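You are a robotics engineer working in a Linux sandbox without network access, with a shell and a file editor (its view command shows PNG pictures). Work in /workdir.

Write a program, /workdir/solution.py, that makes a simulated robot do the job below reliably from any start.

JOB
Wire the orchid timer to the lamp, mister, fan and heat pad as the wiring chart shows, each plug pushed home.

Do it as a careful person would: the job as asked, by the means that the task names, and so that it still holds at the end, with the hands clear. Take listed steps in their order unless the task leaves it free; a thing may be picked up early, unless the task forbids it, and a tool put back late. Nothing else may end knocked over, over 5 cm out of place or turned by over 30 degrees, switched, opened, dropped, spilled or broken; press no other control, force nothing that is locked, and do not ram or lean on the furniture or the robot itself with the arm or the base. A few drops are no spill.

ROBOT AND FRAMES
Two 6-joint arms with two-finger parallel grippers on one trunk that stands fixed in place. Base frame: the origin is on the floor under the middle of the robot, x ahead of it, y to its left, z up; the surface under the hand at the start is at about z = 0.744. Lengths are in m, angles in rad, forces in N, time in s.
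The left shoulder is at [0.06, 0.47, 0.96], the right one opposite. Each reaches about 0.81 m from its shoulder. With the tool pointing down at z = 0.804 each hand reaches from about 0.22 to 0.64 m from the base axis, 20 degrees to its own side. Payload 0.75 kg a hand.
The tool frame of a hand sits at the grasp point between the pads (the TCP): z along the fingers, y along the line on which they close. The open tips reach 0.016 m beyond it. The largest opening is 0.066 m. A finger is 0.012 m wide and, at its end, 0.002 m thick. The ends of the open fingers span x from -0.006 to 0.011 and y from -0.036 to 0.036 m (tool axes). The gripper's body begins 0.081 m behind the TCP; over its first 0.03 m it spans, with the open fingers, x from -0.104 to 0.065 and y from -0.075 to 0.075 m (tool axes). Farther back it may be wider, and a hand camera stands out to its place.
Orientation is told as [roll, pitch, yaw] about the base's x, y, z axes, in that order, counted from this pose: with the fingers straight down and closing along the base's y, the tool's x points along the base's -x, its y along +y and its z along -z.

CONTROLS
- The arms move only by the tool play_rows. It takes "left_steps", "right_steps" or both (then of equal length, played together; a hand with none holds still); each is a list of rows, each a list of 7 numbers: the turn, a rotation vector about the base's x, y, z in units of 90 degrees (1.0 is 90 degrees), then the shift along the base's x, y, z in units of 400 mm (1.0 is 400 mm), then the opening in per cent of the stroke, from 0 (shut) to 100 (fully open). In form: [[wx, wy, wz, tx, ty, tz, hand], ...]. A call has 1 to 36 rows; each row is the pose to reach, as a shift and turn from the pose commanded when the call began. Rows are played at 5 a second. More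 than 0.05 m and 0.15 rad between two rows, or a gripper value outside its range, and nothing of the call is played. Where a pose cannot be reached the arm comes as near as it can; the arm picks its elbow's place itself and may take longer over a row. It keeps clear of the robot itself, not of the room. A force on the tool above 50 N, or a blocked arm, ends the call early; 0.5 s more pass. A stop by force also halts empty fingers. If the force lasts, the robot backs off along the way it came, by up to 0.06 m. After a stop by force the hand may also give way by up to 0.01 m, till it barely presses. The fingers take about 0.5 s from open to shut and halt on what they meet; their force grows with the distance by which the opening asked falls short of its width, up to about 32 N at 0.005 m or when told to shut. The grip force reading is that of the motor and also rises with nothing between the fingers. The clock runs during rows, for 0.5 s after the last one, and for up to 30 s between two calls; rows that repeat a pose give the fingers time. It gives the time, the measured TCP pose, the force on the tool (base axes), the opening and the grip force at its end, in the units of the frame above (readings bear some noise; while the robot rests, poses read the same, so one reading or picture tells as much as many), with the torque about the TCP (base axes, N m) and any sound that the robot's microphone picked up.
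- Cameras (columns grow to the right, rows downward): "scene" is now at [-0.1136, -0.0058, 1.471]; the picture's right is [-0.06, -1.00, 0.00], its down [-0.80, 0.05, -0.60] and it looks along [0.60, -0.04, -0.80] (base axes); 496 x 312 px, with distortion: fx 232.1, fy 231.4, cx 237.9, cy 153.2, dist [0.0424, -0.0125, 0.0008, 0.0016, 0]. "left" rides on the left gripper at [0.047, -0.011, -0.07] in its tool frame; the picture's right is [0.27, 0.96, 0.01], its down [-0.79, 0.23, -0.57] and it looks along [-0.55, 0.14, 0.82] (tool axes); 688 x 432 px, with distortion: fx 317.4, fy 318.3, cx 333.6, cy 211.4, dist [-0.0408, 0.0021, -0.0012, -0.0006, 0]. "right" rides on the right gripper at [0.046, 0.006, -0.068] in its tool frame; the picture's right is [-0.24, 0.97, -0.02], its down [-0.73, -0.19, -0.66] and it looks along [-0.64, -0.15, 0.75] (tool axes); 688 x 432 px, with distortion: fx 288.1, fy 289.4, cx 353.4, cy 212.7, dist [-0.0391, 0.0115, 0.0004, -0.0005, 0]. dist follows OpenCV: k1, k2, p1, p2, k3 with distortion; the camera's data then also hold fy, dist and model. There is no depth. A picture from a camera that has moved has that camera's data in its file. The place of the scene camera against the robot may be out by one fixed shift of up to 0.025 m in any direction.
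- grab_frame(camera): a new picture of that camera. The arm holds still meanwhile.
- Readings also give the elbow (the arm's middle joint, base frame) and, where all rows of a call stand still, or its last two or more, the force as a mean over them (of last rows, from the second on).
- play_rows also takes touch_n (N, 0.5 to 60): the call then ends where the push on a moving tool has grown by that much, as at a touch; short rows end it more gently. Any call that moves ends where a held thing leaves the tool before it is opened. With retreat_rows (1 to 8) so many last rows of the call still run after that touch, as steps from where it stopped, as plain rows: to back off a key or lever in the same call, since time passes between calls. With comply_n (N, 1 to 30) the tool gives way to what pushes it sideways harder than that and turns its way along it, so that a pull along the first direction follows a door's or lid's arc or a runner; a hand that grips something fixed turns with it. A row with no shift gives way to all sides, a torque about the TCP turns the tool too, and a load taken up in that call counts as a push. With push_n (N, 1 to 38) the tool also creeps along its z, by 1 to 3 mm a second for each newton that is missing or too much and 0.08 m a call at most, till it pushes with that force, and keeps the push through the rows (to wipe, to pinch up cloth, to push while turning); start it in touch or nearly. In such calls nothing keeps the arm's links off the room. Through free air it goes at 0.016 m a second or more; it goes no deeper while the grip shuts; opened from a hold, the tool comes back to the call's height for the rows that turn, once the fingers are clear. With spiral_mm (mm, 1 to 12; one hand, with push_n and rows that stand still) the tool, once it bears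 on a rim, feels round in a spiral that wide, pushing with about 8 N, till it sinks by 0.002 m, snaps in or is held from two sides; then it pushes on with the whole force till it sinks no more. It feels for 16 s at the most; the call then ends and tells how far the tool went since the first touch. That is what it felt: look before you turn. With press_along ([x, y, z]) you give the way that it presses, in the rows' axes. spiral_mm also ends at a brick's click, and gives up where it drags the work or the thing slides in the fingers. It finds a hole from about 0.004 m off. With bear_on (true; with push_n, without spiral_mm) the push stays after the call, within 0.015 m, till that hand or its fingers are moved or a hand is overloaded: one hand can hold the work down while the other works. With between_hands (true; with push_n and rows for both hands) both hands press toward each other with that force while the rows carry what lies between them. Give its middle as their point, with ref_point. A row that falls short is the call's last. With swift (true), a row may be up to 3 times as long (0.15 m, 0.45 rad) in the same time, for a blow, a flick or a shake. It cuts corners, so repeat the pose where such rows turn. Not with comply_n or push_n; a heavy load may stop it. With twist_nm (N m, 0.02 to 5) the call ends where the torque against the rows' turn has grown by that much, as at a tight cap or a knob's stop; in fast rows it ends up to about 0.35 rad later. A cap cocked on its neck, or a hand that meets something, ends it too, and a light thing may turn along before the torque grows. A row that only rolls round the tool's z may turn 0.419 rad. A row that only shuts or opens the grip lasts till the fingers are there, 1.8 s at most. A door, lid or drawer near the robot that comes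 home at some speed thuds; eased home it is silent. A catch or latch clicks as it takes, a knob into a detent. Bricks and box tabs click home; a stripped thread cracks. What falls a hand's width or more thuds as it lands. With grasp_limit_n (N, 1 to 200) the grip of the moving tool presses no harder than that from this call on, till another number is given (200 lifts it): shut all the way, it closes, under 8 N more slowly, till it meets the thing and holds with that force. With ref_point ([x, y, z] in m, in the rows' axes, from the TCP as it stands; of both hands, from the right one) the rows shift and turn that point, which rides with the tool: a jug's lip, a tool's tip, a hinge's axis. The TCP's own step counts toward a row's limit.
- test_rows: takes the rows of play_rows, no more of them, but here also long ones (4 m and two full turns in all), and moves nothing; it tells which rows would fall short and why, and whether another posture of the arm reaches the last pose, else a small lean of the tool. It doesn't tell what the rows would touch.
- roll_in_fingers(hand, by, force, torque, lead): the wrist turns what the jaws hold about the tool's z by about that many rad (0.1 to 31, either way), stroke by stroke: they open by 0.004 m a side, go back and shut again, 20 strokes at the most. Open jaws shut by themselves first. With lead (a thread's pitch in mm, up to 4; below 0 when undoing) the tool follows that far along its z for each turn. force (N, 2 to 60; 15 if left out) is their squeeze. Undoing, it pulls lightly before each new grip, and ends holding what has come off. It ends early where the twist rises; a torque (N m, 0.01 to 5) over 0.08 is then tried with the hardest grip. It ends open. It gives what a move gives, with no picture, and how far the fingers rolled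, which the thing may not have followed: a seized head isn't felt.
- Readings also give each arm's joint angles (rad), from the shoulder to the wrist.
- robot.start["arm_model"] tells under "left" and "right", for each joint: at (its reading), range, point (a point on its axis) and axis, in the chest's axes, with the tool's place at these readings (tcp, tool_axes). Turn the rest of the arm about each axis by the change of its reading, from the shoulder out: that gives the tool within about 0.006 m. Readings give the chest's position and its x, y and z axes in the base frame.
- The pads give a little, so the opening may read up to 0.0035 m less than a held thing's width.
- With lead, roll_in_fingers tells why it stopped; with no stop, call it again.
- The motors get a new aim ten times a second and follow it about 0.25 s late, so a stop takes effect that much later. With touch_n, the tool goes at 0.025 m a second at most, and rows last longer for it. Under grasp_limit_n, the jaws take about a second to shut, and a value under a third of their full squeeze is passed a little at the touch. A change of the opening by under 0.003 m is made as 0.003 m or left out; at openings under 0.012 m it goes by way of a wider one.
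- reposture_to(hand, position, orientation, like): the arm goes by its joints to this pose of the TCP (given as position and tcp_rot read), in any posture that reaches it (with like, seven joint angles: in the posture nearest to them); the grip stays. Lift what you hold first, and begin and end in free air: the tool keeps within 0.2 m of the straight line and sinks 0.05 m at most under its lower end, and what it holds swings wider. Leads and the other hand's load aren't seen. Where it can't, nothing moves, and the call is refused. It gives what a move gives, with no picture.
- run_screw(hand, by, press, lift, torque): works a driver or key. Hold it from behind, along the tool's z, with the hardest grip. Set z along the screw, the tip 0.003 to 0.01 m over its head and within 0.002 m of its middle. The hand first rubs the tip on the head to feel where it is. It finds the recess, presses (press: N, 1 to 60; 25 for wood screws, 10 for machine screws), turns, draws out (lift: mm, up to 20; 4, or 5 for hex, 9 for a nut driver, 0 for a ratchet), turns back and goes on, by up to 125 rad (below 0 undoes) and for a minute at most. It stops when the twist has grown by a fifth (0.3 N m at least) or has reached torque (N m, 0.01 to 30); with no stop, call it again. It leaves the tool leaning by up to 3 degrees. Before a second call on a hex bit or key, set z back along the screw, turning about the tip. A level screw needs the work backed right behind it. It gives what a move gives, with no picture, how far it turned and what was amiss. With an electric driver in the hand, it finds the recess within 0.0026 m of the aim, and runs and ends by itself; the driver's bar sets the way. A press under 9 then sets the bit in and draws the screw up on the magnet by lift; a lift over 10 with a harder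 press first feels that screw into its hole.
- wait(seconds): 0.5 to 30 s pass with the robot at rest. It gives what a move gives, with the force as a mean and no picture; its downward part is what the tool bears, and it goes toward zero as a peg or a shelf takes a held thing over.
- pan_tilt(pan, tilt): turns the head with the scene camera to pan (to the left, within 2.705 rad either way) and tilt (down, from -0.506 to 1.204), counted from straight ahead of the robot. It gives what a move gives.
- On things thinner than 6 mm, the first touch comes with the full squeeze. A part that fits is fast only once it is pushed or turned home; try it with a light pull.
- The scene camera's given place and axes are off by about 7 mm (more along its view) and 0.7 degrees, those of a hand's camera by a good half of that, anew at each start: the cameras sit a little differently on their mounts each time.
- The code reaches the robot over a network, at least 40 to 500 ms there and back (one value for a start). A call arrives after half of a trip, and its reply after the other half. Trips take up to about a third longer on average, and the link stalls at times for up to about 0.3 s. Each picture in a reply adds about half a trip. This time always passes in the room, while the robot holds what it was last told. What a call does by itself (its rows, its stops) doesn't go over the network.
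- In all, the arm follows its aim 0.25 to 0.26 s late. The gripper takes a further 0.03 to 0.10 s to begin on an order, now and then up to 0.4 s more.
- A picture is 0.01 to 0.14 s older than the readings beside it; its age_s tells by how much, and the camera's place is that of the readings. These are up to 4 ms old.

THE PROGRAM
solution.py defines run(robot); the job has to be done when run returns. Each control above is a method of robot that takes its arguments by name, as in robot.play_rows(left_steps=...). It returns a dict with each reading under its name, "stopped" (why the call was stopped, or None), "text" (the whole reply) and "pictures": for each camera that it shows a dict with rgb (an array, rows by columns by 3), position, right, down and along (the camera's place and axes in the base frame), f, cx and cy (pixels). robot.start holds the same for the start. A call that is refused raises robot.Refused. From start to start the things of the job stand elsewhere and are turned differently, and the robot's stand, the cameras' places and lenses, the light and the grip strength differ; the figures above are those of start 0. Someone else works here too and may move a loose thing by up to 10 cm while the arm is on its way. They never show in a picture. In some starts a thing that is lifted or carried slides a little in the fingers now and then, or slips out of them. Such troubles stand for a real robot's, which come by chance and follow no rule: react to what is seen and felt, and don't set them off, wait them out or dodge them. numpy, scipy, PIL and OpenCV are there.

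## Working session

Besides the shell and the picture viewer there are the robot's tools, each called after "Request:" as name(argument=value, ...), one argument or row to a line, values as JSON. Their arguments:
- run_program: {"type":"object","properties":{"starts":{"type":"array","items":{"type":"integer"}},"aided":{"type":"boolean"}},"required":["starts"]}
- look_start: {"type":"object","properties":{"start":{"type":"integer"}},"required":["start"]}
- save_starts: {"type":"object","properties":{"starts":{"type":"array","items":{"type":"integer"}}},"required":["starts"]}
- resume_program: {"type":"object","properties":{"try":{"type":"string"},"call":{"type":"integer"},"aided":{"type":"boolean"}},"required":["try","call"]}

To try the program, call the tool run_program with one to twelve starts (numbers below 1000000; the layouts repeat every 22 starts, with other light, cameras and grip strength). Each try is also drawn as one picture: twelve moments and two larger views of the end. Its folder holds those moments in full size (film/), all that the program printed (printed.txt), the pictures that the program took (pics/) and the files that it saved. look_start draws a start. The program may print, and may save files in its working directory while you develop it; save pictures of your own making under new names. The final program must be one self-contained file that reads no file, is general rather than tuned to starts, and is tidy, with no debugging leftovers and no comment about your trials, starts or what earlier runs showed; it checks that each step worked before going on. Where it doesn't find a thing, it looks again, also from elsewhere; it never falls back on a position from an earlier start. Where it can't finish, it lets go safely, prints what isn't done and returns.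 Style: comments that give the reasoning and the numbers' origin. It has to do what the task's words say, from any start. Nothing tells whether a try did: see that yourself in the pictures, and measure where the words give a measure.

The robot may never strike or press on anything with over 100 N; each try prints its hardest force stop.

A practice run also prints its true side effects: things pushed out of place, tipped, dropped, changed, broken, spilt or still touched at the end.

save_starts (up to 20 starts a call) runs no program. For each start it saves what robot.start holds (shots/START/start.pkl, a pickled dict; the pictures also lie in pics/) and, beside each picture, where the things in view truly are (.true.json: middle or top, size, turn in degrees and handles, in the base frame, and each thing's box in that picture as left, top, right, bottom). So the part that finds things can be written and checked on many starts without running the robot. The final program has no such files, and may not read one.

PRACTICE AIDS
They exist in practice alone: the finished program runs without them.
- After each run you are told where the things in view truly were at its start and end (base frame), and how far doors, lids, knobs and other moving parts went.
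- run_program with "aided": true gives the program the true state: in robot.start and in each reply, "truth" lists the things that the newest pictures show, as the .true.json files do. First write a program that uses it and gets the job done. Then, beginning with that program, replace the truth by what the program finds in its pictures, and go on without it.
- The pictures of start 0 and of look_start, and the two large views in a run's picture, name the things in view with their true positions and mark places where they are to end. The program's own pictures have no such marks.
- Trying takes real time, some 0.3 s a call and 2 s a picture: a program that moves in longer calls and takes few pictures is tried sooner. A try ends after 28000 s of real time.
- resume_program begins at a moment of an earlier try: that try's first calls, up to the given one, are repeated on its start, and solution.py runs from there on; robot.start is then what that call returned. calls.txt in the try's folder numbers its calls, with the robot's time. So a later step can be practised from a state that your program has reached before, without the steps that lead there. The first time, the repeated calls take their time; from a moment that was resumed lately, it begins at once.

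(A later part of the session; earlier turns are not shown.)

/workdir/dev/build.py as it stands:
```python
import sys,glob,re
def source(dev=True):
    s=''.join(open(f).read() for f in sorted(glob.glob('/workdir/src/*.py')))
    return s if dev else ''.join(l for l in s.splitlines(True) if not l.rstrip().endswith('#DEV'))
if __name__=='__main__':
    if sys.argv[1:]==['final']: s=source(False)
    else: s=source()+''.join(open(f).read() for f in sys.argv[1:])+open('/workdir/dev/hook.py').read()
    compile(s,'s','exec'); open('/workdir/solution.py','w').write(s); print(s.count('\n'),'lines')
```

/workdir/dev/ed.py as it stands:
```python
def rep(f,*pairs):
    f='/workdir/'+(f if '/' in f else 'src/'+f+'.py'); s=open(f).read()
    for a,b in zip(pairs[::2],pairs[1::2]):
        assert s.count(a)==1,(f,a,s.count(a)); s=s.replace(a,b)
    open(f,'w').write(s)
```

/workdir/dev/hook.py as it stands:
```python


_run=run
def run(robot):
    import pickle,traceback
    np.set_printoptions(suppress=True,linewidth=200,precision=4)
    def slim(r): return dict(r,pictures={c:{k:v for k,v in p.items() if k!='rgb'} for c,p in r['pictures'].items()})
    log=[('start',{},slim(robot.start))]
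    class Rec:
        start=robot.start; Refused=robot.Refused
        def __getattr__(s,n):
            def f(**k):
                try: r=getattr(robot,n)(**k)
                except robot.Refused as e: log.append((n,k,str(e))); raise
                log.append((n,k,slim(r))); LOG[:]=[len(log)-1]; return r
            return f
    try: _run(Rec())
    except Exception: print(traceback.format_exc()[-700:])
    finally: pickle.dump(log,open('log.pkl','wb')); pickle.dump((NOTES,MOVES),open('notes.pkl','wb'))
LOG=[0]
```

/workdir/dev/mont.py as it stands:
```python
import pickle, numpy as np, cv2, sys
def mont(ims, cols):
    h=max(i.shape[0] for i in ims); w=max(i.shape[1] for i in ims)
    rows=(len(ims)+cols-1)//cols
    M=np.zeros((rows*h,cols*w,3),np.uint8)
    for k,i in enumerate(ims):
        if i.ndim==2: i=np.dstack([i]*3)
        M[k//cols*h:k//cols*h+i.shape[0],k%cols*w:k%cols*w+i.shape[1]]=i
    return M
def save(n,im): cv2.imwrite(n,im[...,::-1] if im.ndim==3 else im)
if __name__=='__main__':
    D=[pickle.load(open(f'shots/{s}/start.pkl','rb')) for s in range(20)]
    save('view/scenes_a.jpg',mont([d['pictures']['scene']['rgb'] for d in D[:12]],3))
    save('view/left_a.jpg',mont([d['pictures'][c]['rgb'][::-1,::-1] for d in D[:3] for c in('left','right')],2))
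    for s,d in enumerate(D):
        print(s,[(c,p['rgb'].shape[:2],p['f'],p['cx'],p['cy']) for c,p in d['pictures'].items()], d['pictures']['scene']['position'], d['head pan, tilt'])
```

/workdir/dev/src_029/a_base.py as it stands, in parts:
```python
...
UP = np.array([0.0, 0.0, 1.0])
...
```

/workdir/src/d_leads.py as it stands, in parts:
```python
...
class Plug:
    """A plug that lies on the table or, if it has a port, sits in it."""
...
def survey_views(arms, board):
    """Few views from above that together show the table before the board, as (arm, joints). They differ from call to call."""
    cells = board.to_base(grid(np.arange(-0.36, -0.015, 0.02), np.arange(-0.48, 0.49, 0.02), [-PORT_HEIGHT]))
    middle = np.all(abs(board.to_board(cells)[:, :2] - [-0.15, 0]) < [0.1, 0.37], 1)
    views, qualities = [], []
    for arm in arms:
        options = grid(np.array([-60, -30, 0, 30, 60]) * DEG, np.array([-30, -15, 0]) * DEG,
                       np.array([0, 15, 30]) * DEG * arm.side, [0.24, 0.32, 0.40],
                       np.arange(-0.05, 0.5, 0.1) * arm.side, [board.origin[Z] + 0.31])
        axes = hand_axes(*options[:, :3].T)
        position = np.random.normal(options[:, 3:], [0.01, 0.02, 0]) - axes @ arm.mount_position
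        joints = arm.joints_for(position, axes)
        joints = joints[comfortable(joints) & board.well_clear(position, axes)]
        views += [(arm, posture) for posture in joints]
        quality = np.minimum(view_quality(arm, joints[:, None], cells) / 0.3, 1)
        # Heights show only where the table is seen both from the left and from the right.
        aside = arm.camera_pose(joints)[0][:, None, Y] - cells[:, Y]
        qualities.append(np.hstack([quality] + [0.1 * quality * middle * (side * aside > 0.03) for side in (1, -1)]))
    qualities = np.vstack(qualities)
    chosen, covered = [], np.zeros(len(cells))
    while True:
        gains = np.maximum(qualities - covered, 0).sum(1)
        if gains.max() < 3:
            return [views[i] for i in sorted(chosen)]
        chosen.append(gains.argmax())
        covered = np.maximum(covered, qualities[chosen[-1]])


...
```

```bash
cd /workdir && cat src/g_job.py
```

```text
# ---------------------------------------------------------------- a held plug at its port

def spoke(count):
    """Directions across the port's axis, each turned on by the golden angle; the first is down."""
    return np.array([np.sin(2.4 * count), -np.cos(2.4 * count)])


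class Plugging:
    """Works a held plug into a port, or out of it. Places are those of the pin's tip,
    counted from the port's mouth along the board's axes."""

    def __init__(self, arm, hold, board, port, lean):
        self.arm, self.hold, self.board, self.lean = arm, hold, board, lean
        self.mouth = board.to_base(board.ports[port]) - 0.0008 * UP  # the 5 mm pin lies at the bottom of a 6.5 mm hole
        self.tip = np.array([PIN_TIP * board.scale, 0, 0])
        self.snapped = False

    def tool_pose(self, *place):
        return self.hold.tool_pose(self.mouth + self.board.axes @ (place - self.tip), self.board.axes @ turn(X, -self.lean))

    def pin(self):
        return (self.arm.point(self.hold.point(self.tip)) - self.mouth) @ self.board.axes

    def play(self, aim, rows):
        """Goes over to a new aim, listening for the plug. Tells whether the arm got through."""
        reply = self.arm.play(np.linspace(self.arm.aim, aim, rows + 1)[1:])
        self.snapped |= "snap" in reply["text"] or "click" in reply["text"]
        return not reply["stopped"]

    def press(self, force, line):
        """Presses with this force, with the pin aimed at this line. Aiming deeper would not do:
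        the joints differ so in stiffness that the force would point far off the axis. So each
        joint is led by just what its share of the force takes."""
        arm, point = self.arm, self.hold.point(self.tip)
        aim = arm.aim_for(arm.joints, arm.joints_for(*self.tool_pose(self.pin()[X] + np.copysign(0.002, force[X]), *line)))
        # An arm that trails its aim by 0.08 m counts as blocked. Short of that, the force
        # is turned toward the line from the shoulder, along which the arm is stiff.
        forces = force + force[X] * grid([0], -arm.side * np.arange(0, 0.8, 0.02), [0])
        aims = aim + np.array([arm.bend(point, self.board.axes @ each) for each in forces])
        through = self.play(aims[np.maximum(length(arm.pose(aims)[0] - arm.pose()[0]), 0.07).argmin()], 2)
        note("push", arm=arm.name, force=force[X], tip=self.pin(), felt=arm.force @ self.board.axes, lag=arm.aim - arm.joints, steer=force * [0, 1, 1], offset=line)  #DEV
        return through

    def ease(self):
        self.play(self.arm.joints + self.arm.lead(self.arm.joints, 0), 5)
        note("ease", tip=self.pin(), felt=self.arm.force @ self.board.axes)  #DEV

    def find_mouth(self):
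        """Brings the pin up lightly and, if it bears on the housing, feels
        round in a spiral till it sinks in. Tells whether it did."""
        self.arm.settle(*self.tool_pose(-0.003, 0, 0), 0.002)
        aside = np.zeros(2)  # the sideways force, which builds up while the pin is off its line
        for count in range(22):
            line = 0.0007 * np.sqrt(max(count - 4, 0)) * spoke(count)
            aside = np.clip(aside + (line - self.pin()[1:]) * [300, 500], -4, 4)
            self.press(np.r_[min(count, 5), aside], line)
            if self.pin()[X] > 0.002:
                return True
        return False

    def rock(self, sense, limit):
        """Pushes (sense 1) or pulls (-1) till the plug snaps in or the pin is past the limit, harder each time that
        it sticks. As a person would, it rocks the plug meanwhile, which keeps the pin from wedging in its bore."""
        force = 5
        for count in range(40):
            pin = self.pin()
            if self.snapped or sense * (pin[X] - limit) > 0 or length(pin[1:]) > 0.007:
                return
            # Sideways the hand follows the pin. Up and down the plug can pivot between the pads, so it follows only half.
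            line = pin[1:] * [1, 0.5] + 0.0012 * spoke(count)
            aside = np.clip(1500 * (line - pin[1:]), -3, 3)
            # The arm stops itself at a reading of 50 N, which includes its joints' friction.
            if force > 36 or length(self.arm.force) > 45 or not self.press(np.r_[sense * force, aside], line):
                return
            force += 1.5 * (sense * (self.pin()[X] - pin[X]) < 0.001)

    def push_home(self):
        """A plug snaps in at a depth of 10 mm, under some 10 to 25 N. The
        readings run ahead by up to 3 mm; by more only if the fingers slip."""
        if self.find_mouth():
            self.rock(1, 0.015)
        if not self.snapped: note("in", call=self.arm.look().call)  #DEV
        self.ease()

    def back_out(self):
        self.rock(-1, 0.002)
        self.arm.move(*self.tool_pose(min(self.pin()[X], -0.015), 0, 0), 0.05)


# ---------------------------------------------------------------- the job

class Job:
    def __init__(self, robot):
        self.robot = robot
        self.arms = left, right = Arm(robot, "left"), Arm(robot, "right")
        left.other, right.other = right, left
        self.board = self.wiring = self.views = None
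        self.plugs = []  # as last seen, or as last left
        self.wired = []  # the plugs of finished leads, as they were when finished
        self.snapped = {}  # the ports in which a plug was heard to snap home, with its lean

    # Getting about.

    def solids(self):
        platform = grid([PLATFORM_EDGE], np.arange(-0.6, 0.6, 0.01), [0.84])
        return np.vstack([platform, board_solids(self.board)]) if self.board else platform

    def travel(self, arm, goal, speed=0.16):
        """Takes an arm to these joints, with a detour toward the robot if the straight
        way passes close to something. The other arm makes way first."""
        if goal is not arm.rest:
            self.park(arm.other)
        solids = self.solids()

        def clearances(way):
            path = np.vstack([arm.path(a, b, 0.15) for a, b in zip([arm.joints] + way, way)])
            return hand_clearance(*arm.pose(path), arm.opening, solids)

        way, direct = [goal], clearances([goal])
        enough = min(0.02, direct[0] - 0.002, direct[-1] - 0.002)
        if direct.min() < enough:
            position, axes = arm.forward((arm.joints + goal) / 2)
            detours = arm.inverse(position + grid([0, -0.05, -0.1, -0.15], [0], [0, 0.04]), axes)
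            way = max([way] + [[detour, goal] for detour in detours[comfortable(detours)]],
                      key=lambda way: min(clearances(way).min(), enough))
            note("detour", room=clearances(way).min(), direct=direct.min(), enough=enough)  #DEV
        for posture in way:
            arm.go(posture, speed)

    def park(self, arm):
        if abs(arm.joints - arm.rest).max() > 0.1:
            self.travel(arm, arm.rest)
        if arm.adrift:
            arm.anchor()

    def look_from(self, arm, joints):
        arm.opening = FULL_OPENING
        if arm.adrift:
            self.park(arm)
        self.travel(arm, joints)
        return arm.look()

    # Finding things.

    def scene_views(self):
        """Pictures from the head: as it stands, and then turned this way and that."""
        for pose in (None, (0.0, 0.8), (0.25, 0.95), (-0.25, 0.95), (0.0, 0.6)):
            if pose:
                self.robot.pan_tilt(pan=pose[0], tilt=pose[1])
            yield Picture(self.robot.grab_frame(camera="scene")["pictures"]["scene"])

    def calibrate(self, rough):
        """Calibrates both arms on the ports of a board that is roughly known. Tells whether that worked."""
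        calibration = Calibration(rough, self.arms)
        self.board = rough
        for arm in self.arms:
            pictures, used = [], 0
            while used < 8:
                views = calibration.telling_views(arm, [picture.joints for picture in pictures], 3)
                if not views or len(pictures) >= 18:
                    self.park(arm)
                    return False
                pictures += [self.look_from(arm, joints) for joints in views]
                arm.find_fingers(pictures)
                used = calibration.fit(arm, pictures)
                self.board = calibration.board
        return True

    def chart_views(self, scene):
        yield scene
        for arm in self.arms:
            yield self.look_from(arm, chart_view(arm, self.board))
            self.park(arm)
        yield from self.scene_views()

    def get_bearings(self):
        for arm in self.arms:
            self.park(arm)
        for scene in self.scene_views():
            rough = find_board(scene)
            if rough and self.calibrate(rough):
                break
        else:
            raise Trouble("the timer and its ports were not found")
        self.wiring = next(filter(None, (read_chart(picture, self.board) for picture in self.chart_views(scene))), None)
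        if not self.wiring:
            raise Trouble("the wiring chart could not be read")
        self.views = survey_views(self.arms, self.board)
        note("cal", board=self.board.values, arms=[(a.errors, a.camera_shift, a.glare, a.black) for a in self.arms], wiring=self.wiring)  #DEV

    def look_at(self, plug, arms, holds):
        """A picture of a plug from a little above and aside of where one of
        these arms would have one of these holds on it. Returns the arm as well."""
        views, solids = [], self.solids()
        for arm, hold in itertools.product(arms, holds):
            position, axes = hold.tool_pose(plug.centre, plug.axes)
            places = position + 0.02 * UP + grid([0, 0.015, 0.03], [-0.045, -0.025, 0, 0.025, 0.045], [-0.045]) @ axes.T
            joints = arm.joints_for(places, axes)
            ends = arm.would_see(joints[:, None], plug.to_base(grid([TAIL, 0, PIN_TIP], [0], [0])))
            merit = (10 * comfortable(joints) + 300 * np.minimum(hand_clearance(places, axes, FULL_OPENING, solids), 0.012)
                     + np.minimum(sample(arm.free_view, ends).min(1) / 30, 1) + 20 * abs(plug.to_plug(places)[:, Y]))
            views += [(value + 0.2 * np.random.random(), arm, posture) for value, posture in zip(merit, joints)]
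        _, arm, joints = max(views, key=lambda view: view[0])
        return arm, self.look_from(arm, joints)

    def gap(self, plug):
        """How far a plug in its port is seen to stand out; infinite if there is none."""
        arm, picture = self.look_at(plug_in(self.board, plug.port), self.arms, map(hold_at, TILTS[6::3]))
        pose, share = fit_plug(arm, [picture], Pose(plug.centre, plug.axes),
                               np.diag([0.004, 0.0005, 0.0005, 0.2, 0.08, 0.05]), self.board.scale)
        note("home", arm=arm.name, port=plug.port, call=picture.call, gap=-plug.to_plug(pose.centre)[X], share=share, centre=pose.centre, axes=pose.axes)  #DEV
        return -plug.to_plug(pose.centre)[X] if share > 0.45 else np.inf

    def survey(self, thorough):
        """Looks the table over. Ports that do not look as they were left get a close look; in a
        thorough survey all filled ones do. Returns the survey and the plugs that are in but not home."""
        # The arm that is already out looks first.
        order = sorted(self.views, key=lambda view: -abs(view[0].joints - view[0].rest).max())
        survey = Survey(self.board, [(arm, self.look_from(arm, joints)) for arm, joints in order])
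        seated = []
        for port in range(len(PORTS)):
            plug = plug_in(self.board, port, self.snapped.get(port, 0.0))
            filled = port in self.snapped
            if (filled and thorough) or survey.shows(plug) != filled:
                gap = self.gap(plug)
                filled = gap < np.inf
                # The close look is good to about 2 mm.
                if gap > 0.004:
                    self.snapped.pop(port, None)
            if filled:
                seated.append(plug)
        # A lead that was surely wired right stays in mind, even if one survey makes something else of it.
        self.wired = [plug for plug in self.plugs + self.wired if plug.certainty > SURE
                      and {plug.port, plug.mate.port} in map(set, self.wiring) and {plug.port, plug.mate.port} <= set(self.snapped)]
        survey.pair_up(seated, self.plugs + self.wired)
        self.plugs = survey.plugs
        note("survey", views=[(a.name, p.call) for (a, _), p in zip(order, survey.pictures)], plugs=[(p.centre, p.heading, p.port, self.plugs.index(p.mate), p.certainty, p.cable, p.doubt, p.lean, p.sight) for p in self.plugs])  #DEV
        return survey, [plug for plug in seated if plug.port not in self.snapped]

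    # Handling a plug.

    def locate(self, arm, plug, pictures):
        """Takes a plug's pose from close pictures. Its cable may hold it nose down, or another one prop it up."""
        spread = np.diag([0.003, 0.003, 0, 0.2, 0.25, 0.12])
        spread[Z, :3] = 0.006 * plug.sight @ plug.axes
        pose, share = fit_plug(arm, pictures, Pose(plug.centre, plug.axes), spread, self.board.scale)
        note("fit", arm=arm.name, centre=pose.centre, axes=pose.axes, share=share, calls=[p.call for p in pictures])  #DEV
        if share < 0.45:
            raise Trouble("a plug was not where it had been seen")
        plug.centre, (plug.heading, plug.pitch) = pose.centre, pose.angles()

    def pick(self, arm, plug, hold, pictures):
        """Takes a plug, closing in on it by sight. Returns the hold that it got."""
        position, axes = hold.tool_pose(plug.centre, plug.axes)
        if abs(arm.joints_for(position, axes) - arm.joints).max() > 0.6:
            self.travel(arm, arm.joints_for(position + 0.05 * UP, axes))
        arm.opening = NARROW
        for height in (0.018, 0.002):
            arm.settle(*hold.tool_pose(plug.centre + height * UP, plug.axes), 0.0015)
            pictures.append(arm.look())
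            self.locate(arm, plug, pictures)
        arm.move(*hold.tool_pose(plug.centre - 0.001 * UP, plug.axes))
        arm.grip(0)
        if not 0.009 < arm.width < 0.0185:
            raise Trouble("the fingers did not close on the plug alone")
        hold = Pose(plug.centre, plug.axes).in_tool(*arm.pose())
        # The pads have centred the plug and squared it up.
        along = hold.axes[:, X] * [1, 0, 1] / length(hold.axes[::2, X])
        across = [0, np.sign(hold.axes[Y, Y]), 0]
        note("hold", arm=arm.name, centre=hold.centre, axes=hold.axes, width=arm.width)  #DEV
        return Pose(hold.centre * [1, 0, 1], np.array([along, across, np.cross(along, across)]).T)

    def drag(self, step):
        """Draws a plug along the table by its cable, with the fingers passing just over the other leads."""
        arm = step.arm
        (start, start_axes), (end, end_axes) = (step.hold.tool_pose(place.centre, place.axes) for place in (step.grasp, step.spot))
        arm.opening = NARROW
        self.travel(arm, arm.joints_for(start + 0.05 * UP, start_axes))
        arm.settle(start + 0.012 * UP, start_axes, 0.002)
        arm.move(start - 0.0005 * UP, start_axes, 0.06)
        # On the 4 mm cable this is a grip of some 4 N, too light to tear it.
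        arm.grip(0.0025)
        note("pinch", arm=arm.name, width=arm.width, call=arm.look().call)  #DEV
        if arm.width > 0.0065:
            raise Trouble("the fingers did not close on the cable alone")
        arm.move(start + 0.016 * UP, start_axes, 0.06)
        arm.move(end + 0.016 * UP, end_axes, 0.06)
        arm.move(end + 0.002 * UP, end_axes, 0.06)

    def rise(self, arm):
        position, axes = arm.pose()
        arm.move(position + 0.025 * (UP - axes[:, Z]), axes, 0.1)

    def check_hold(self, arm, hold):
        """The hold as the hand's camera shows it. Between the pads a plug can slide and pitch."""
        picture = arm.look()
        # A plug that its twisted cable had stood on edge is held across its corners, 17 mm wide instead of 12.
        roll = np.r_[0, 0, 0, np.pi / 4 * (arm.width > 0.0145), 0, 0]
        pose, share = fit_plug(arm, [picture], hold.moved(roll).in_base(*arm.pose(picture.joints)),
                               np.diag([0.003, 0.0003, 0.002, 0.005, 0.12, 0.005]), self.board.scale)
        seen = pose.in_tool(*arm.pose(picture.joints))  #DEV
        note("check", arm=arm.name, call=picture.call, before=(hold.centre, hold.axes), centre=seen.centre, axes=seen.axes, share=share)  #DEV
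        if share < 0.45 or arm.width < 0.009:
            raise Trouble("a plug slipped in the fingers")
        return pose.moved(-roll).in_tool(*arm.pose(picture.joints))

    def lay_down(self, step):
        position, axes = step.hold.tool_pose(step.spot.centre, step.spot.axes)
        self.travel(step.arm, step.arm.joints_for(position + 0.045 * UP, axes), 0.12)
        step.arm.move(position + 0.002 * UP, axes, 0.06)
        step.plug.centre, step.plug.heading = step.spot.centre, step.spot.heading

    def seat(self, planner, step, hold):
        arm, plug = step.arm, step.plug
        for _ in range(3):
            plugging = Plugging(arm, hold, self.board, step.port, planner.lean_for(arm, hold, step.port))
            self.travel(arm, arm.joints_for(*plugging.tool_pose(-0.03, 0, 0.025)), 0.12)
            arm.settle(*plugging.tool_pose(-0.012, 0, 0), 0.002)
            note("front", arm=arm.name, port=step.port, tilt=np.arctan2(hold.axes[Z, X], -hold.axes[X, X]), lean=plugging.lean)  #DEV
            before = plugging.pin()
            hold = plugging.hold = self.check_hold(arm, hold)
            if length(plugging.pin() - before) < 0.003:
                break
        plugging.push_home()
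        if not plugging.snapped:
            plugging.back_out()
            raise Trouble("a plug did not snap home")
        self.snapped[step.port] = plugging.lean
        plug.centre, plug.heading, plug.port = plug_in(self.board, step.port).centre, self.board.heading, step.port

    def carry(self, planner, step, pictures):
        arm, plug = step.arm, step.plug
        hold = self.pick(arm, plug, step.hold, pictures)
        if plug.port is not None:
            self.snapped.pop(plug.port, None)
            Plugging(arm, hold, self.board, plug.port, plug.lean).back_out()
            plug.port = None
        try:
            self.rise(arm)
            if step.direct:
                self.seat(planner, step, hold)
        finally:
            if plug.port is None and arm.width > 0.001:
                self.lay_down(step)

    def carry_out(self, planner, step):
        """Whatever happens, it ends with the plug set down and the fingers clear of it."""
        arm, plug, pictures = step.arm, step.plug, []
        if step.grasp is plug:
            pictures.append(self.look_at(plug, [arm], [step.hold])[1])
            self.locate(arm, plug, pictures)
            step = planner.amended(step)
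        print(LOG[0], arm.name[0], step.port if step.direct else "pull" if plug.port is not None else "shift" if step.grasp is plug else "drag", end="; ")  #DEV
        note("step", arm=arm.name, port=step.port, direct=step.direct, plug=(plug.centre, plug.heading, plug.port), grasp=step.grasp.centre, spot=(step.spot.centre, step.spot.heading), cost=step.cost)  #DEV
        try:
            if step.grasp is plug:
                self.carry(planner, step, pictures)
            else:
                self.drag(step)
        finally:
            if arm.opening < NARROW:
                arm.grip(NARROW)
            if arm.opening == NARROW:
                self.rise(arm)

    def work(self):
        """Looks, does one step, and looks again, until all plugs are seen to be home and rightly paired."""
        self.get_bearings()
        stalls, most = 0, -1
        while stalls < 12:
            stalls, most = (0, len(self.snapped)) if len(self.snapped) > most else (stalls + 0.5, most)
            if stalls > 1:
                self.views = survey_views(self.arms, self.board)
            try:
                survey, faulty = self.survey(thorough=stalls >= 2 or len(self.snapped) == len(PORTS))
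                planner = Planner(survey, self.arms, self.solids(), self.wiring, stalls)
                faulty += planner.miswired()
                if len(self.snapped) == len(PORTS) and not faulty:
                    return
                self.carry_out(planner, planner.next_step(faulty))
            except Trouble as trouble:
                stalls += 0.5
                print(f"Looking again: {trouble}.")
                note("trouble", text=str(trouble))  #DEV
        raise Trouble("over a dozen steps in a row got no further")

    def withdraw(self):
        """Takes both hands clear, with a second try for an arm that is stopped on its way."""
        for arm in 2 * self.arms:
            try:
                self.park(arm)
            except Trouble as trouble:
                print(f"Not yet clear: {trouble}.")


def run(robot):
    job = Job(robot)
    try:
        job.work()
        print("All eight plugs are home, as the chart shows.")
    except Trouble as trouble:
        undone = [name for port, name in enumerate(PORT_NAMES) if port not in job.snapped]
        print(f"Not finished: {trouble}. Still without a plug that is home: {', '.join(undone) or 'no port, but the pairing is in doubt'}.")
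    finally:
        job.withdraw()
```

```bash
cd /workdir && cat /tmp/a.py; echo ------; cat dev/p4.py; echo -----; cat dev/resume.py; ls -d runs/* 2>/dev/null | tail -5; ls
```

```text
exec(open('dev/lab.py').read())
for run in ('029s53','029s63','029s52','029s57'):
    r=Run(run); print(run,len(r.of('survey')[0]['views']),[len(survey_views(r.arms,r.b)) for _ in range(4)])
------
exec(open('dev/lab.py').read())
# what the present planner does on as-run surveys: run:call,call
def one(a):
    run,i=a; r=Run(run); S,P=asrun(r,i); b=r.b; d=[d for d in r.of('survey') if d['i']<=i][-1]; S.V=[(r.A[n],r.pic(c)) for n,c in d['views']]
    k=.0012; im=ortho(S,k,(.02,-.27),(.42,-.42)); px=lambda P:((np.array([.42,.02])-b.to_board(P)[...,1::-1])/k).round().astype(np.int32); T=lambda P:tuple(map(int,px(P)))
    for p in S.plugs: cv2.polylines(im,[px(p.cable)],False,(0,200,0))
    try: s=P.next_step(P.miswired())
    except Trouble as t: print(run,i,t); return im
    cv2.arrowedLine(im,T(s.grasp.centre),T(b.to_base(b.ports[s.port]) if s.direct else s.spot.centre),(255,255,255))
    for e in(s.grasp,s.spot): cv2.line(im,T(e.centre),T(e.to_base([.02,0,0])),(255,0,0),2)
    cv2.putText(im,'%s %d %s %.1f '%(run,i,s.arm.name,s.cost)+str([p for _,p in P.plans()[0]]),(3,230),0,.5,(0,0,255)); return im
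save('view/a.png',mont(pmap(one,[(a.split(':')[0],int(i)) for a in sys.argv[1:] for i in a.split(':')[1].split(',')]),2))
-----
exec(open('dev/lab.py').read())
# python3 dev/resume.py steps run:surveycall ... [extra.py] -> dev build that resumes with the run's calibration; prints the calls to resume from
import base64,subprocess
steps=int(sys.argv[1]); D={}
for a in sys.argv[2:]:
    if a.endswith('.py'): continue
    run,i=a.split(':'); r=Run(run); S=[d for d in r.of('survey') if d['i']<=int(i)]; d=S[-1]; c=d['views'][0][1]-1
    while r.L[c][0]!='play_rows': c-=1
    print(run,'call',c); D[r.L[c][2]['time']]=(r.of('cal')[-1],{p[2]:p[7] for p in d['plugs'] if p[2] is not None},[(p[0],p[1],p[2],p[3],p[4]) for p in S[-2:][0]['plugs']])
open('dev/_res.py','w').write('''
import pickle,base64
def _gb(self):
    D=pickle.loads(base64.b64decode(%r)); c,self.snapped,P=D[min(D,key=lambda t:abs(t-self.robot.start['time']))]
    self.board=Board(*c['board']); self.wiring=c['wiring']
    for a,v in zip(self.arms,c['arms']): a.errors,a.camera_shift,a.glare,a.black=v; a.free_view=a.finger_distance(FULL_OPENING)
    self.plugs=[Plug(*p[:3]) for p in P]
    for q,p in zip(self.plugs,P): q.mate,q.certainty=self.plugs[p[3]],p[4]
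    for a in self.arms: self.park(a)
    self.views=survey_views(self.arms,self.board); note('cal',**{k:v for k,v in c.items() if k not in('i','kind')})
Job.get_bearings=_gb
_init=Job.__init__
def _i(self,robot):
    robot.start=dict(robot.start,pictures={n:robot.grab_frame(camera=n)['pictures'][n] for n in('left','right')}); _init(self,robot)
Job.__init__=_i
_co=Job.carry_out; _n=[0]
class Enough(Exception): pass
def _c(self,*a):
    _n[0]+=1
    if _n[0]>%d: raise Enough
    _co(self,*a)
Job.carry_out=_c
_r0=run
def run(robot):
    try: _r0(robot)
    except Enough: print('enough')
'''%(base64.b64encode(pickle.dumps(D)),steps))
subprocess.run(['python3','dev/build.py','dev/_res.py']+[a for a in sys.argv[2:] if a.endswith('.py')])
runs/030_start53
runs/031_start53
runs/032_start63
runs/033_start52
runs/034_start52
dev
pics
runs
shots
solution.py
src
start0
view
```

```bash
cd /workdir && python3 - <<'E'
exec(open('dev/ed.py').read())
rep('d_leads','chosen, covered = [], np.zeros(len(cells))','chosen, covered = [], np.zeros(qualities.shape[1])')
E
python3 dev/build.py; time python3 /tmp/a.py; cat dev/lab.py; ls runs | tr '\n' ' '
```

```text
1920 lines
029s53 5 [7, 6, 6, 7]
029s63 5 [7, 7, 7, 8]
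029s52 5 [7, 7, 7, 7]
029s57 5 [7, 8, 7, 7]
import sys,os,glob,pickle,json,time; sys.path.insert(0,'/workdir/dev')
for _f in sorted(glob.glob('/workdir/src/*.py')): exec(compile(open(_f).read(),_f,'exec'))
from mont import mont,save
np.set_printoptions(suppress=True,linewidth=200,precision=4)
LOG=[0]
def loadlog(run,pics=True):
    L=pickle.load(open(run+'/log.pkl','rb')); F={c:sorted(glob.glob(f'{run}/pics/*_{c}.png'),key=lambda f:int(os.path.basename(f).split('_')[0])) for c in('left','right','scene')}
    for n,k,r in L:
        if isinstance(r,str): continue
        for c,p in r['pictures'].items():
            p['file']=F[c].pop(0)
            if pics: p['rgb0']=p.get('rgb'); p['rgb']=cv2.imread(p['file'])[...,::-1]
    return L
class End(BaseException): pass
class Replay:
    class Refused(Exception): pass
    def __init__(s,run,upto=None): s.L=loadlog(run); s.start=s.L[0][2]; s.i=0; s.upto=upto or len(s.L)
    def __getattr__(s,n):
        def f(**k):
            s.i+=1; LOG[:]=[s.i]
            if s.i>=s.upto or s.L[s.i][0]!=n: raise End(s.i)
            r=s.L[s.i][2]
            if isinstance(r,str): raise s.Refused(r)
            return r
        return f
def t5(run):
    R=Replay(run); o=pickle.load(open(run+'/out.pkl','rb')); arms=[Arm(R,n) for n in('left','right')]; A={a.name:a for a in arms}
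    def look(n,i): R.i=i-1; return A[n].look()
    o['scene']=Picture([r for n,k,r in R.L if k.get('camera')=='scene'][0]['pictures']['scene'])
    cal=Calibration(find_board(o['scene']),arms)
    for a in arms: P=o['cal'][a.name]=[look(a.name,i) for i in o['cal'][a.name]]; a.find_fingers(P); cal.fit(a,P)
    for k in('survey','chart'): o[k]=[(A[n],look(n,i)) for n,i in o[k]]
    T={}
    for n,k,r in R.L:
        for t in r.get('truth',[]):
            if t['name']=='barrel plug' and all(length(np.array(c)-t['centre'])>.006 for c in T): T[tuple(t['centre'])]=t
    o['plugs']=list(T.values()); o['pairs']={(t[1]['centre'][1],t[2]['centre'][1]) for n,k,r in R.L for L in [r.get('truth',[])] for t in zip(L,L[1:],L[2:]) if [x['name'] for x in t]==['black lead','barrel plug','barrel plug']}
    return R,arms,cal,o
def draw(S,k=1.):
    im=np.dstack([(255-S.dark.max(0)*120).astype(np.uint8)]*3); b=S.board; px=lambda P:((b.to_board(P)-S.CORNER)[:,1::-1]/S.CELL).round().astype(np.int32); done=set(); col=iter([(255,0,0),(0,160,0),(0,0,255),(200,0,200)]+[(0,0,0)]*9)
    for u in px(S.clutter): cv2.circle(im,tuple(map(int,u)),1,(255,150,0))
    for p in S.plugs:
        if p in done: continue
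        c=next(col); done|={p,p.mate}
        if p.mate: cv2.polylines(im,[px(p.cable)],False,c)
        for e in filter(None,(p,p.mate)): cv2.polylines(im,[px(e.to_base([[-.013,.007,0],[.013,.007,0],[.023,0,0],[.013,-.007,0],[-.013,-.007,0]]))],True,c)
    return cv2.resize(np.ascontiguousarray(im[::-1,::-1][:255]),None,fx=k,fy=k,interpolation=cv2.INTER_AREA)
def notes(run): return pickle.load(open(run+'/notes.pkl','rb'))[0]
def extra(r): return [l for l in r['text'].split('\n') if not l.startswith(('left','right','chest','time','head','stops so'))]
def pushlog(run,a,b):
    L=pickle.load(open(run+'/log.pkl','rb'))
    for i,k,d in notes(run):
        if a<=i<=b and k in('push','ease'): print(i,k,d.get('force'),(d['tip']*1e3).round(1),d['felt'].round(),(d['lag']*1e3).round() if 'lag' in d else '',extra(L[i][2]))
class Run:
    """a finished dev run: arms, board, pictures by call"""
    def __init__(s,run):
        if '/' not in run: run=glob.glob('runs/*'+run.replace('s','_start'))[0]
        s.run=run; s.R=Replay.__new__(Replay); s.L=s.R.L=loadlog(run,False); s.R.upto=len(s.L); s.R.start=s.L[0][2]; s.load(0)
        if s.L[1][0]=='grab_frame' and s.L[1][1]['camera']=='left': s.load(1); s.load(2); s.R.start=dict(s.R.start,pictures={**s.L[1][2]['pictures'],**s.L[2][2]['pictures']})
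        s.N,s.M=pickle.load(open(run+'/notes.pkl','rb')); s.A={n:Arm(s.R,n) for n in('left','right')}; s.arms=list(s.A.values())
        for c in s.of('cal')[-1:]:
            s.b=Board(*c['board']); s.wiring=c['wiring']
            for a,v in zip(s.arms,c['arms']): a.errors,a.camera_shift,a.glare,a.black=v; a.errors=np.r_[a.errors,np.zeros(6)][:18]; a.free_view=a.finger_distance(FULL_OPENING)
    def of(s,*kind): return [dict(d,i=i,kind=k) for i,k,d in s.N if k in kind]
    def load(s,i):
        for p in s.L[i][2]['pictures'].values(): p['rgb']=cv2.imread(p['file'])[...,::-1]
    def pic(s,i):
        s.load(i); a=s.A[s.L[i][1]['camera']]; s.R.i=i-1
        a.take([r for n,k,r in s.L[:i] if not isinstance(r,str) and a.name+'_width' in r][-1]); p=a.look(); p.arm=a; return p
    def truth(s,i,near):
        T=[t for t in s.L[i][2].get('truth',[]) if t['name']=='barrel plug']
        return min(T,key=lambda t:length(t['centre']-near)) if T else None
def crop(p,c,w=60,h=60,k=3,marks=(),gain=1.,text=''):
    c=np.round(c).astype(int); im=cv2.resize(cv2.getRectSubPix(p.rgb,(2*w+1,2*h+1),(float(c[0]),float(c[1]))),None,fx=k,fy=k,interpolation=cv2.INTER_CUBIC); im=(255*(im/255.)**(1/gain)).astype(np.uint8)
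    for P,col in marks:
        for u in np.reshape(P,(-1,2)): cv2.circle(im,tuple(int(round(x)) for x in (u-c+[w+.5,h+.5])*k-.5),0 if k<2.5 else 1,col,-1)
    im=np.ascontiguousarray(im[::-1,::-1]); cv2.putText(im,str(text),(3,14),0,.45,(0,255,255)); return im
def pushes(run,v=1):
    r=Run(run); cur=None; out=[]
    for d in r.of('front','check','push','ease','after'):
        if d['kind']=='front': cur=dict(d,push=[],ease=[],check=[]); out.append(cur)
        elif d['kind']=='after': cur['after']=d
        elif cur: cur[d['kind']].append(d)
    for c in out:
        P=c['push']
        if not P or not v: continue
        hunt=[p for p in P if p['force']<=4]; k=c['check'][0]; l=P[-1]
        print(run,c['i'],c['arm'][0],c['port'],'%.0f/%.0f'%(c['tilt']/DEG,c['lean']/DEG),'chk',((k['centre']-k['before'][0])@k['axes']*1e3).round(1),'%.2f'%k['share'],'hunt',len(hunt),' '.join('%.1f'%(p['tip'][0]*1e3) for p in P[len(hunt)-2:]),'F',l['force'],l['felt'].round(),(l['tip'][1:]*1e3).round(1),'lag1 %.0f'%(l['lag'][0]*1e3),'ease %.1f'%(c['ease'][-1]['tip'][0]*1e3) if c['ease'] else '',*[x for p in P+c['ease'] for x in extra(r.L[p['i']][2]) if x!='heard: snap'])
    return r,out
def true_leads(r,calls):
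    T=[]
    for i in calls:
        L=r.L[i][2].get('truth',[])
        for t in zip(L,L[1:],L[2:]):
            if [x['name'] for x in t]==['black lead','barrel plug','barrel plug']: T.append(np.array([t[1]['centre'],t[2]['centre']]))
    return T
def surveys(run):
    r=Run(run); out=[]
    for d in r.of('survey'):
        T=true_leads(r,[i for _,i in d['views']]); P=d['plugs']; t=[]
        for j,p in enumerate(P):
            if p[3] is None: t.append('stray')
            elif p[3]>j:
                e=np.array([p[0],P[p[3]][0]]); dd=[length(x-y) for x in T for y in(e,e[::-1])]
                t.append('%.0f'%p[4]+('' if any(x.max()<.007 for x in dd) else 'OFF' if any(x.max()<.016 for x in dd) else 'WRONG' if any(x.min()<.007 for x in dd) else '?'))
        out.append('%d:'%d['i']+','.join(t))
    print(run,*out)
def judge(r,calls,P):
    """P: list of (centre,heading,port,mate index,certainty,...)"""
    T=[]
    for t in true_leads(r,calls):
        if all(length(t-u).max()>.004 for u in T): T.append(t)
    if not T or not P: return '-'
    T=np.array(T).reshape(-1,3); C=np.array([p[0] for p in P]); off=np.zeros(3)
    for _ in range(3): idx=length(C[:,None]+off-T).argmin(1); off=np.median(T[idx]-C,0)
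    err=length((C+off-T[idx])[:,:2]); t=[]
    for j,p in enumerate(P):
        if p[3] is None: t.append('stray')
        elif p[3]>j: t.append('%.0f'%p[4]+('WRONG' if idx[j]//2!=idx[p[3]]//2 or idx[j]==idx[p[3]] else '')+('OFF%.0f'%(1e3*err[[j,p[3]]].max()) if err[[j,p[3]]].max()>.007 else ''))
    return ','.join(t)
def surveys(run):
    r=Run(run); print(run,*['%d:'%d['i']+judge(r,[i for _,i in d['views']],d['plugs']) for d in r.of('survey')])
def resurvey(r,d,earlier=()):
    V=[(r.A[n],r.pic(i)) for n,i in d['views']]; S=Survey(r.b,V); S.pair_up([plug_in(r.b,p[2]) for p in d['plugs'] if p[2] is not None],earlier); S.V=V
    S.text=judge(r,[i for _,i in d['views']],[(p.centre,p.heading,p.port,p.mate and S.plugs.index(p.mate),p.certainty) for p in S.plugs]); return S
def ortho(S,k=.0015,x=(.02,-.36),y=(.45,-.45),z=-.03):
    b=S.board; xs,ys=np.arange(*x,-k),np.arange(*y,-k); G=b.to_base(grid(xs,ys,[z])).reshape(len(xs),len(ys),3)
    Q=np.array([view_quality(a,p.joints,G) for a,p in S.V]); I=np.array([cv2.remap(p.rgb,p.project(G).astype(np.float32),None,1) for a,p in S.V])
    im=np.take_along_axis(I,Q.argmax(0)[None,...,None],0)[0].copy(); im[Q.max(0)==0]=(0,0,255); return im
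def recal(r):
    """calibration again from the pictures of a run"""
    end=r.of('cal')[0]['i']; calls=[i for i,(n,k,x) in enumerate(r.L[:end+1]) if n=='grab_frame']
    sc=[i for i in calls if r.L[i][1]['camera']=='scene'][0]; r.load(sc); cal=Calibration(find_board(Picture(r.L[sc][2]['pictures']['scene'])),r.arms); cal.P={}
    for a in r.arms: a.errors=np.zeros(18)
    for a in r.arms:
        P=cal.P[a]=[r.pic(i) for i in calls if r.L[i][1]['camera']==a.name]
        for n in range(3,len(P)+1,3): a.find_fingers(P[:n]); cal.fit(a,P[:n])
    return cal
def truth_of(r,d):
    """true leads (n,2,3) in the run's own frame"""
    if not hasattr(r,'off'):
        d0=r.of('survey')[0]; T=np.array(true_leads(r,[i for _,i in d0['views']])).reshape(-1,3); C=np.array([p[0] for p in d0['plugs']]); r.off=np.zeros(3)
        for _ in range(3): r.off=np.median(T[length(C[:,None]+r.off-T).argmin(1)]-C,0)
    T=[]
    for t in true_leads(r,[i for _,i in d['views']]):
        if all(length(t-u).max()>.006 for u in T): T.append(t)
    return np.reshape(T,(-1,2,3))-r.off
def distinct(r):
    out=[]; last=None
    for d in r.of('survey'):
        T=truth_of(r,d).reshape(-1,3)
        if last is None or len(T)!=len(last) or length(T[:,None]-last).min(1).max()>.012: out.append(d); last=T
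    return out
RUNS=['012s0','012s10']+['016s%d'%s for s in(21,3,14,9)]+['018s%d'%s for s in(21,9,5,15,6,8)]
def pmap(f,L):
    import multiprocessing as mp
    cv2.setNumThreads(0)
    with mp.get_context('fork').Pool(2) as P: return P.map(f,L,1)
def asrun(r,i,clutter=True):
    d=[d for d in r.of('survey') if d['i']<=i][-1]; S=Survey(r.b,[(r.A[n],r.pic(c)) for n,c in d['views']]); S.plugs=[Plug(*p[:3],p[7]) for p in d['plugs']]
    for q,p in zip(S.plugs,d['plugs']): q.mate,q.certainty,q.cable,q.doubt,q.sight=S.plugs[p[3]],p[4],p[5],p[6],p[8]
    return S,Planner(S,r.arms,board_solids(r.b),r.wiring,0)
RUNS=['012s0','012s10','016s14']+['018s%d'%s for s in(21,9,5,15,6,8)]+['019s%d'%s for s in(21,5,3,1,2,4,7,11)]
R020=['020s%d'%s for s in(3,1,2,12,13,16,17,18,19,20)]
002_start1 004_start0 005_start0 005_start22 006_start0 007_start0 007_start3 007_start7 008_start0 009_start1 009_start8 009_start9 010_start10 010_start13 010_start14 010_start18 010_start2 010_start21 010_start3 010_start4 010_start5 010_start6 011_start0 011_start10 011_start13 011_start5 012_start0 012_start10 013_start10 014_start10 015_start10 016_start14 016_start21 016_start3 016_start9 017_start10 017_start3 017_start9 018_start15 018_start21 018_start5 018_start6 018_start8 018_start9 019_start1 019_start11 019_start2 019_start21 019_start3 019_start4 019_start5 019_start7 020_start1 020_start12 020_start13 020_start16 020_start17 020_start18 020_start19 020_start2 020_start20 020_start3 021_start1 022_start1 023_start1 024_start1 025_start1 026_start1 027_start1 028_start12 029_start44 029_start45 029_start50 029_start52 029_start53 029_start57 029_start62 029_start63 030_start53 031_start53 032_start63 033_start52 034_start52 
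real	0m4.336s
user	0m3.887s
sys	0m0.453s
```

```bash
cd /workdir && time python3 dev/p4.py 029s53:53,196,222,247,286 029s62:53 020s18:53 016s14:60
```

```text
multiprocessing.pool.RemoteTraceback: 
"""
Traceback (most recent call last):
  File "/workdir/dev/p4.py", line 4, in one
    run,i=a; r=Run(run); S,P=asrun(r,i); b=r.b; d=[d for d in r.of('survey') if d['i']<=i][-1]; S.V=[(r.A[n],r.pic(c)) for n,c in d['views']]
                             ~~~~~^^^^^
  File "<string>", line 161, in asrun
IndexError: tuple index out of range
"""

The above exception was the direct cause of the following exception:

Traceback (most recent call last):
  File "/workdir/dev/p4.py", line 12, in <module>
    save('view/a.png',mont(pmap(one,[(a.split(':')[0],int(i)) for a in sys.argv[1:] for i in a.split(':')[1].split(',')]),2))
                           ~~~~^^^^^^^^^^^^^^^^^^^^^^^^^^^^^^^^^^^^^^^^^^^^^^^^^^^^^^^^^^^^^^^^^^^^^^^^^^^^^^^^^^^^^^^^^^
  File "<string>", line 158, in pmap
IndexError: tuple index out of range

real	0m6.850s
user	0m11.872s
sys	0m0.989s
```

View /workdir/view/a.png

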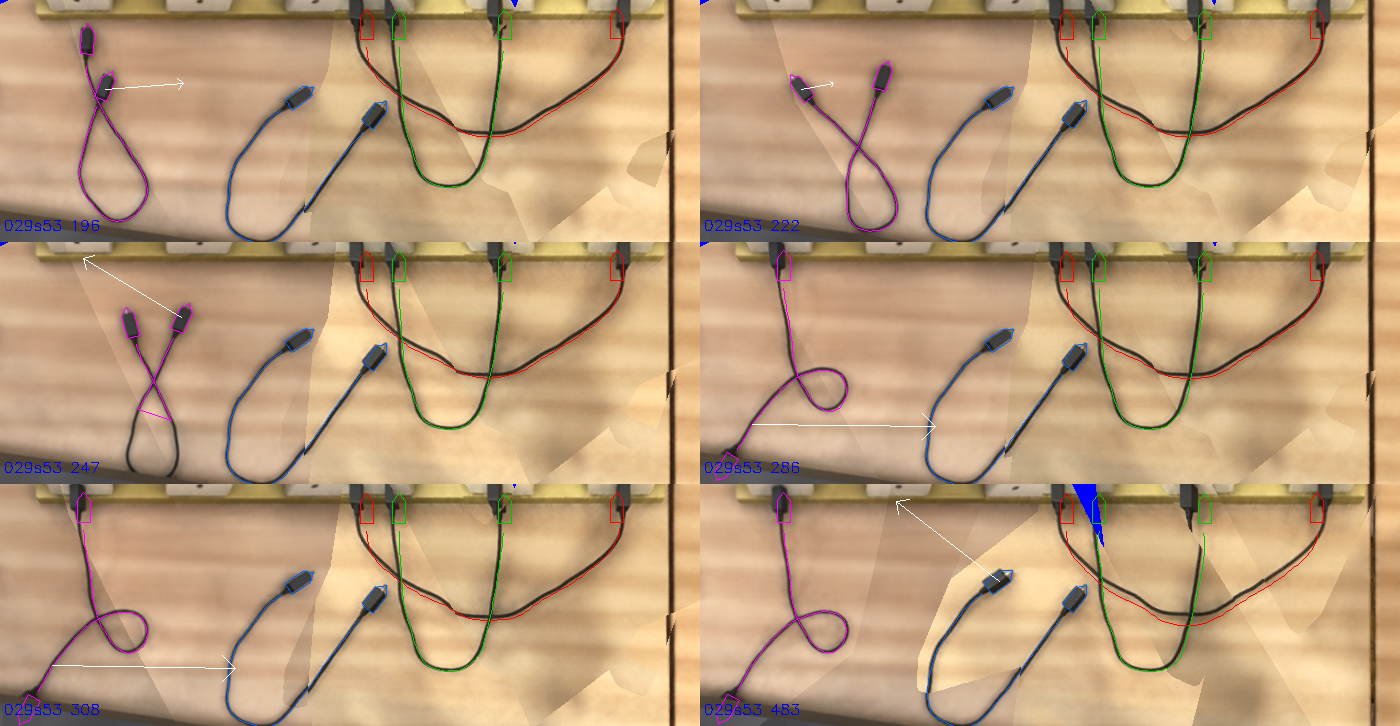

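```bash
cd /workdir && python3 - <<'E'
s=open('dev/lab.py').read()
s=s.replace("S.plugs=[Plug(*p[:3],p[7]) for p in d['plugs']]","d=dict(d,plugs=[tuple(p)+(0.,0.,UP)[len(p)-6:] for p in d['plugs']]); S.plugs=[Plug(*p[:3],p[7]) for p in d['plugs']]")
open('dev/lab.py','w').write(s)
E
time python3 dev/p4.py 029s53:53,196,222,247,286 029s62:53 020s18:53 016s14:60
```

```text
real	0m8.477s
user	0m14.544s
sys	0m0.935s
```

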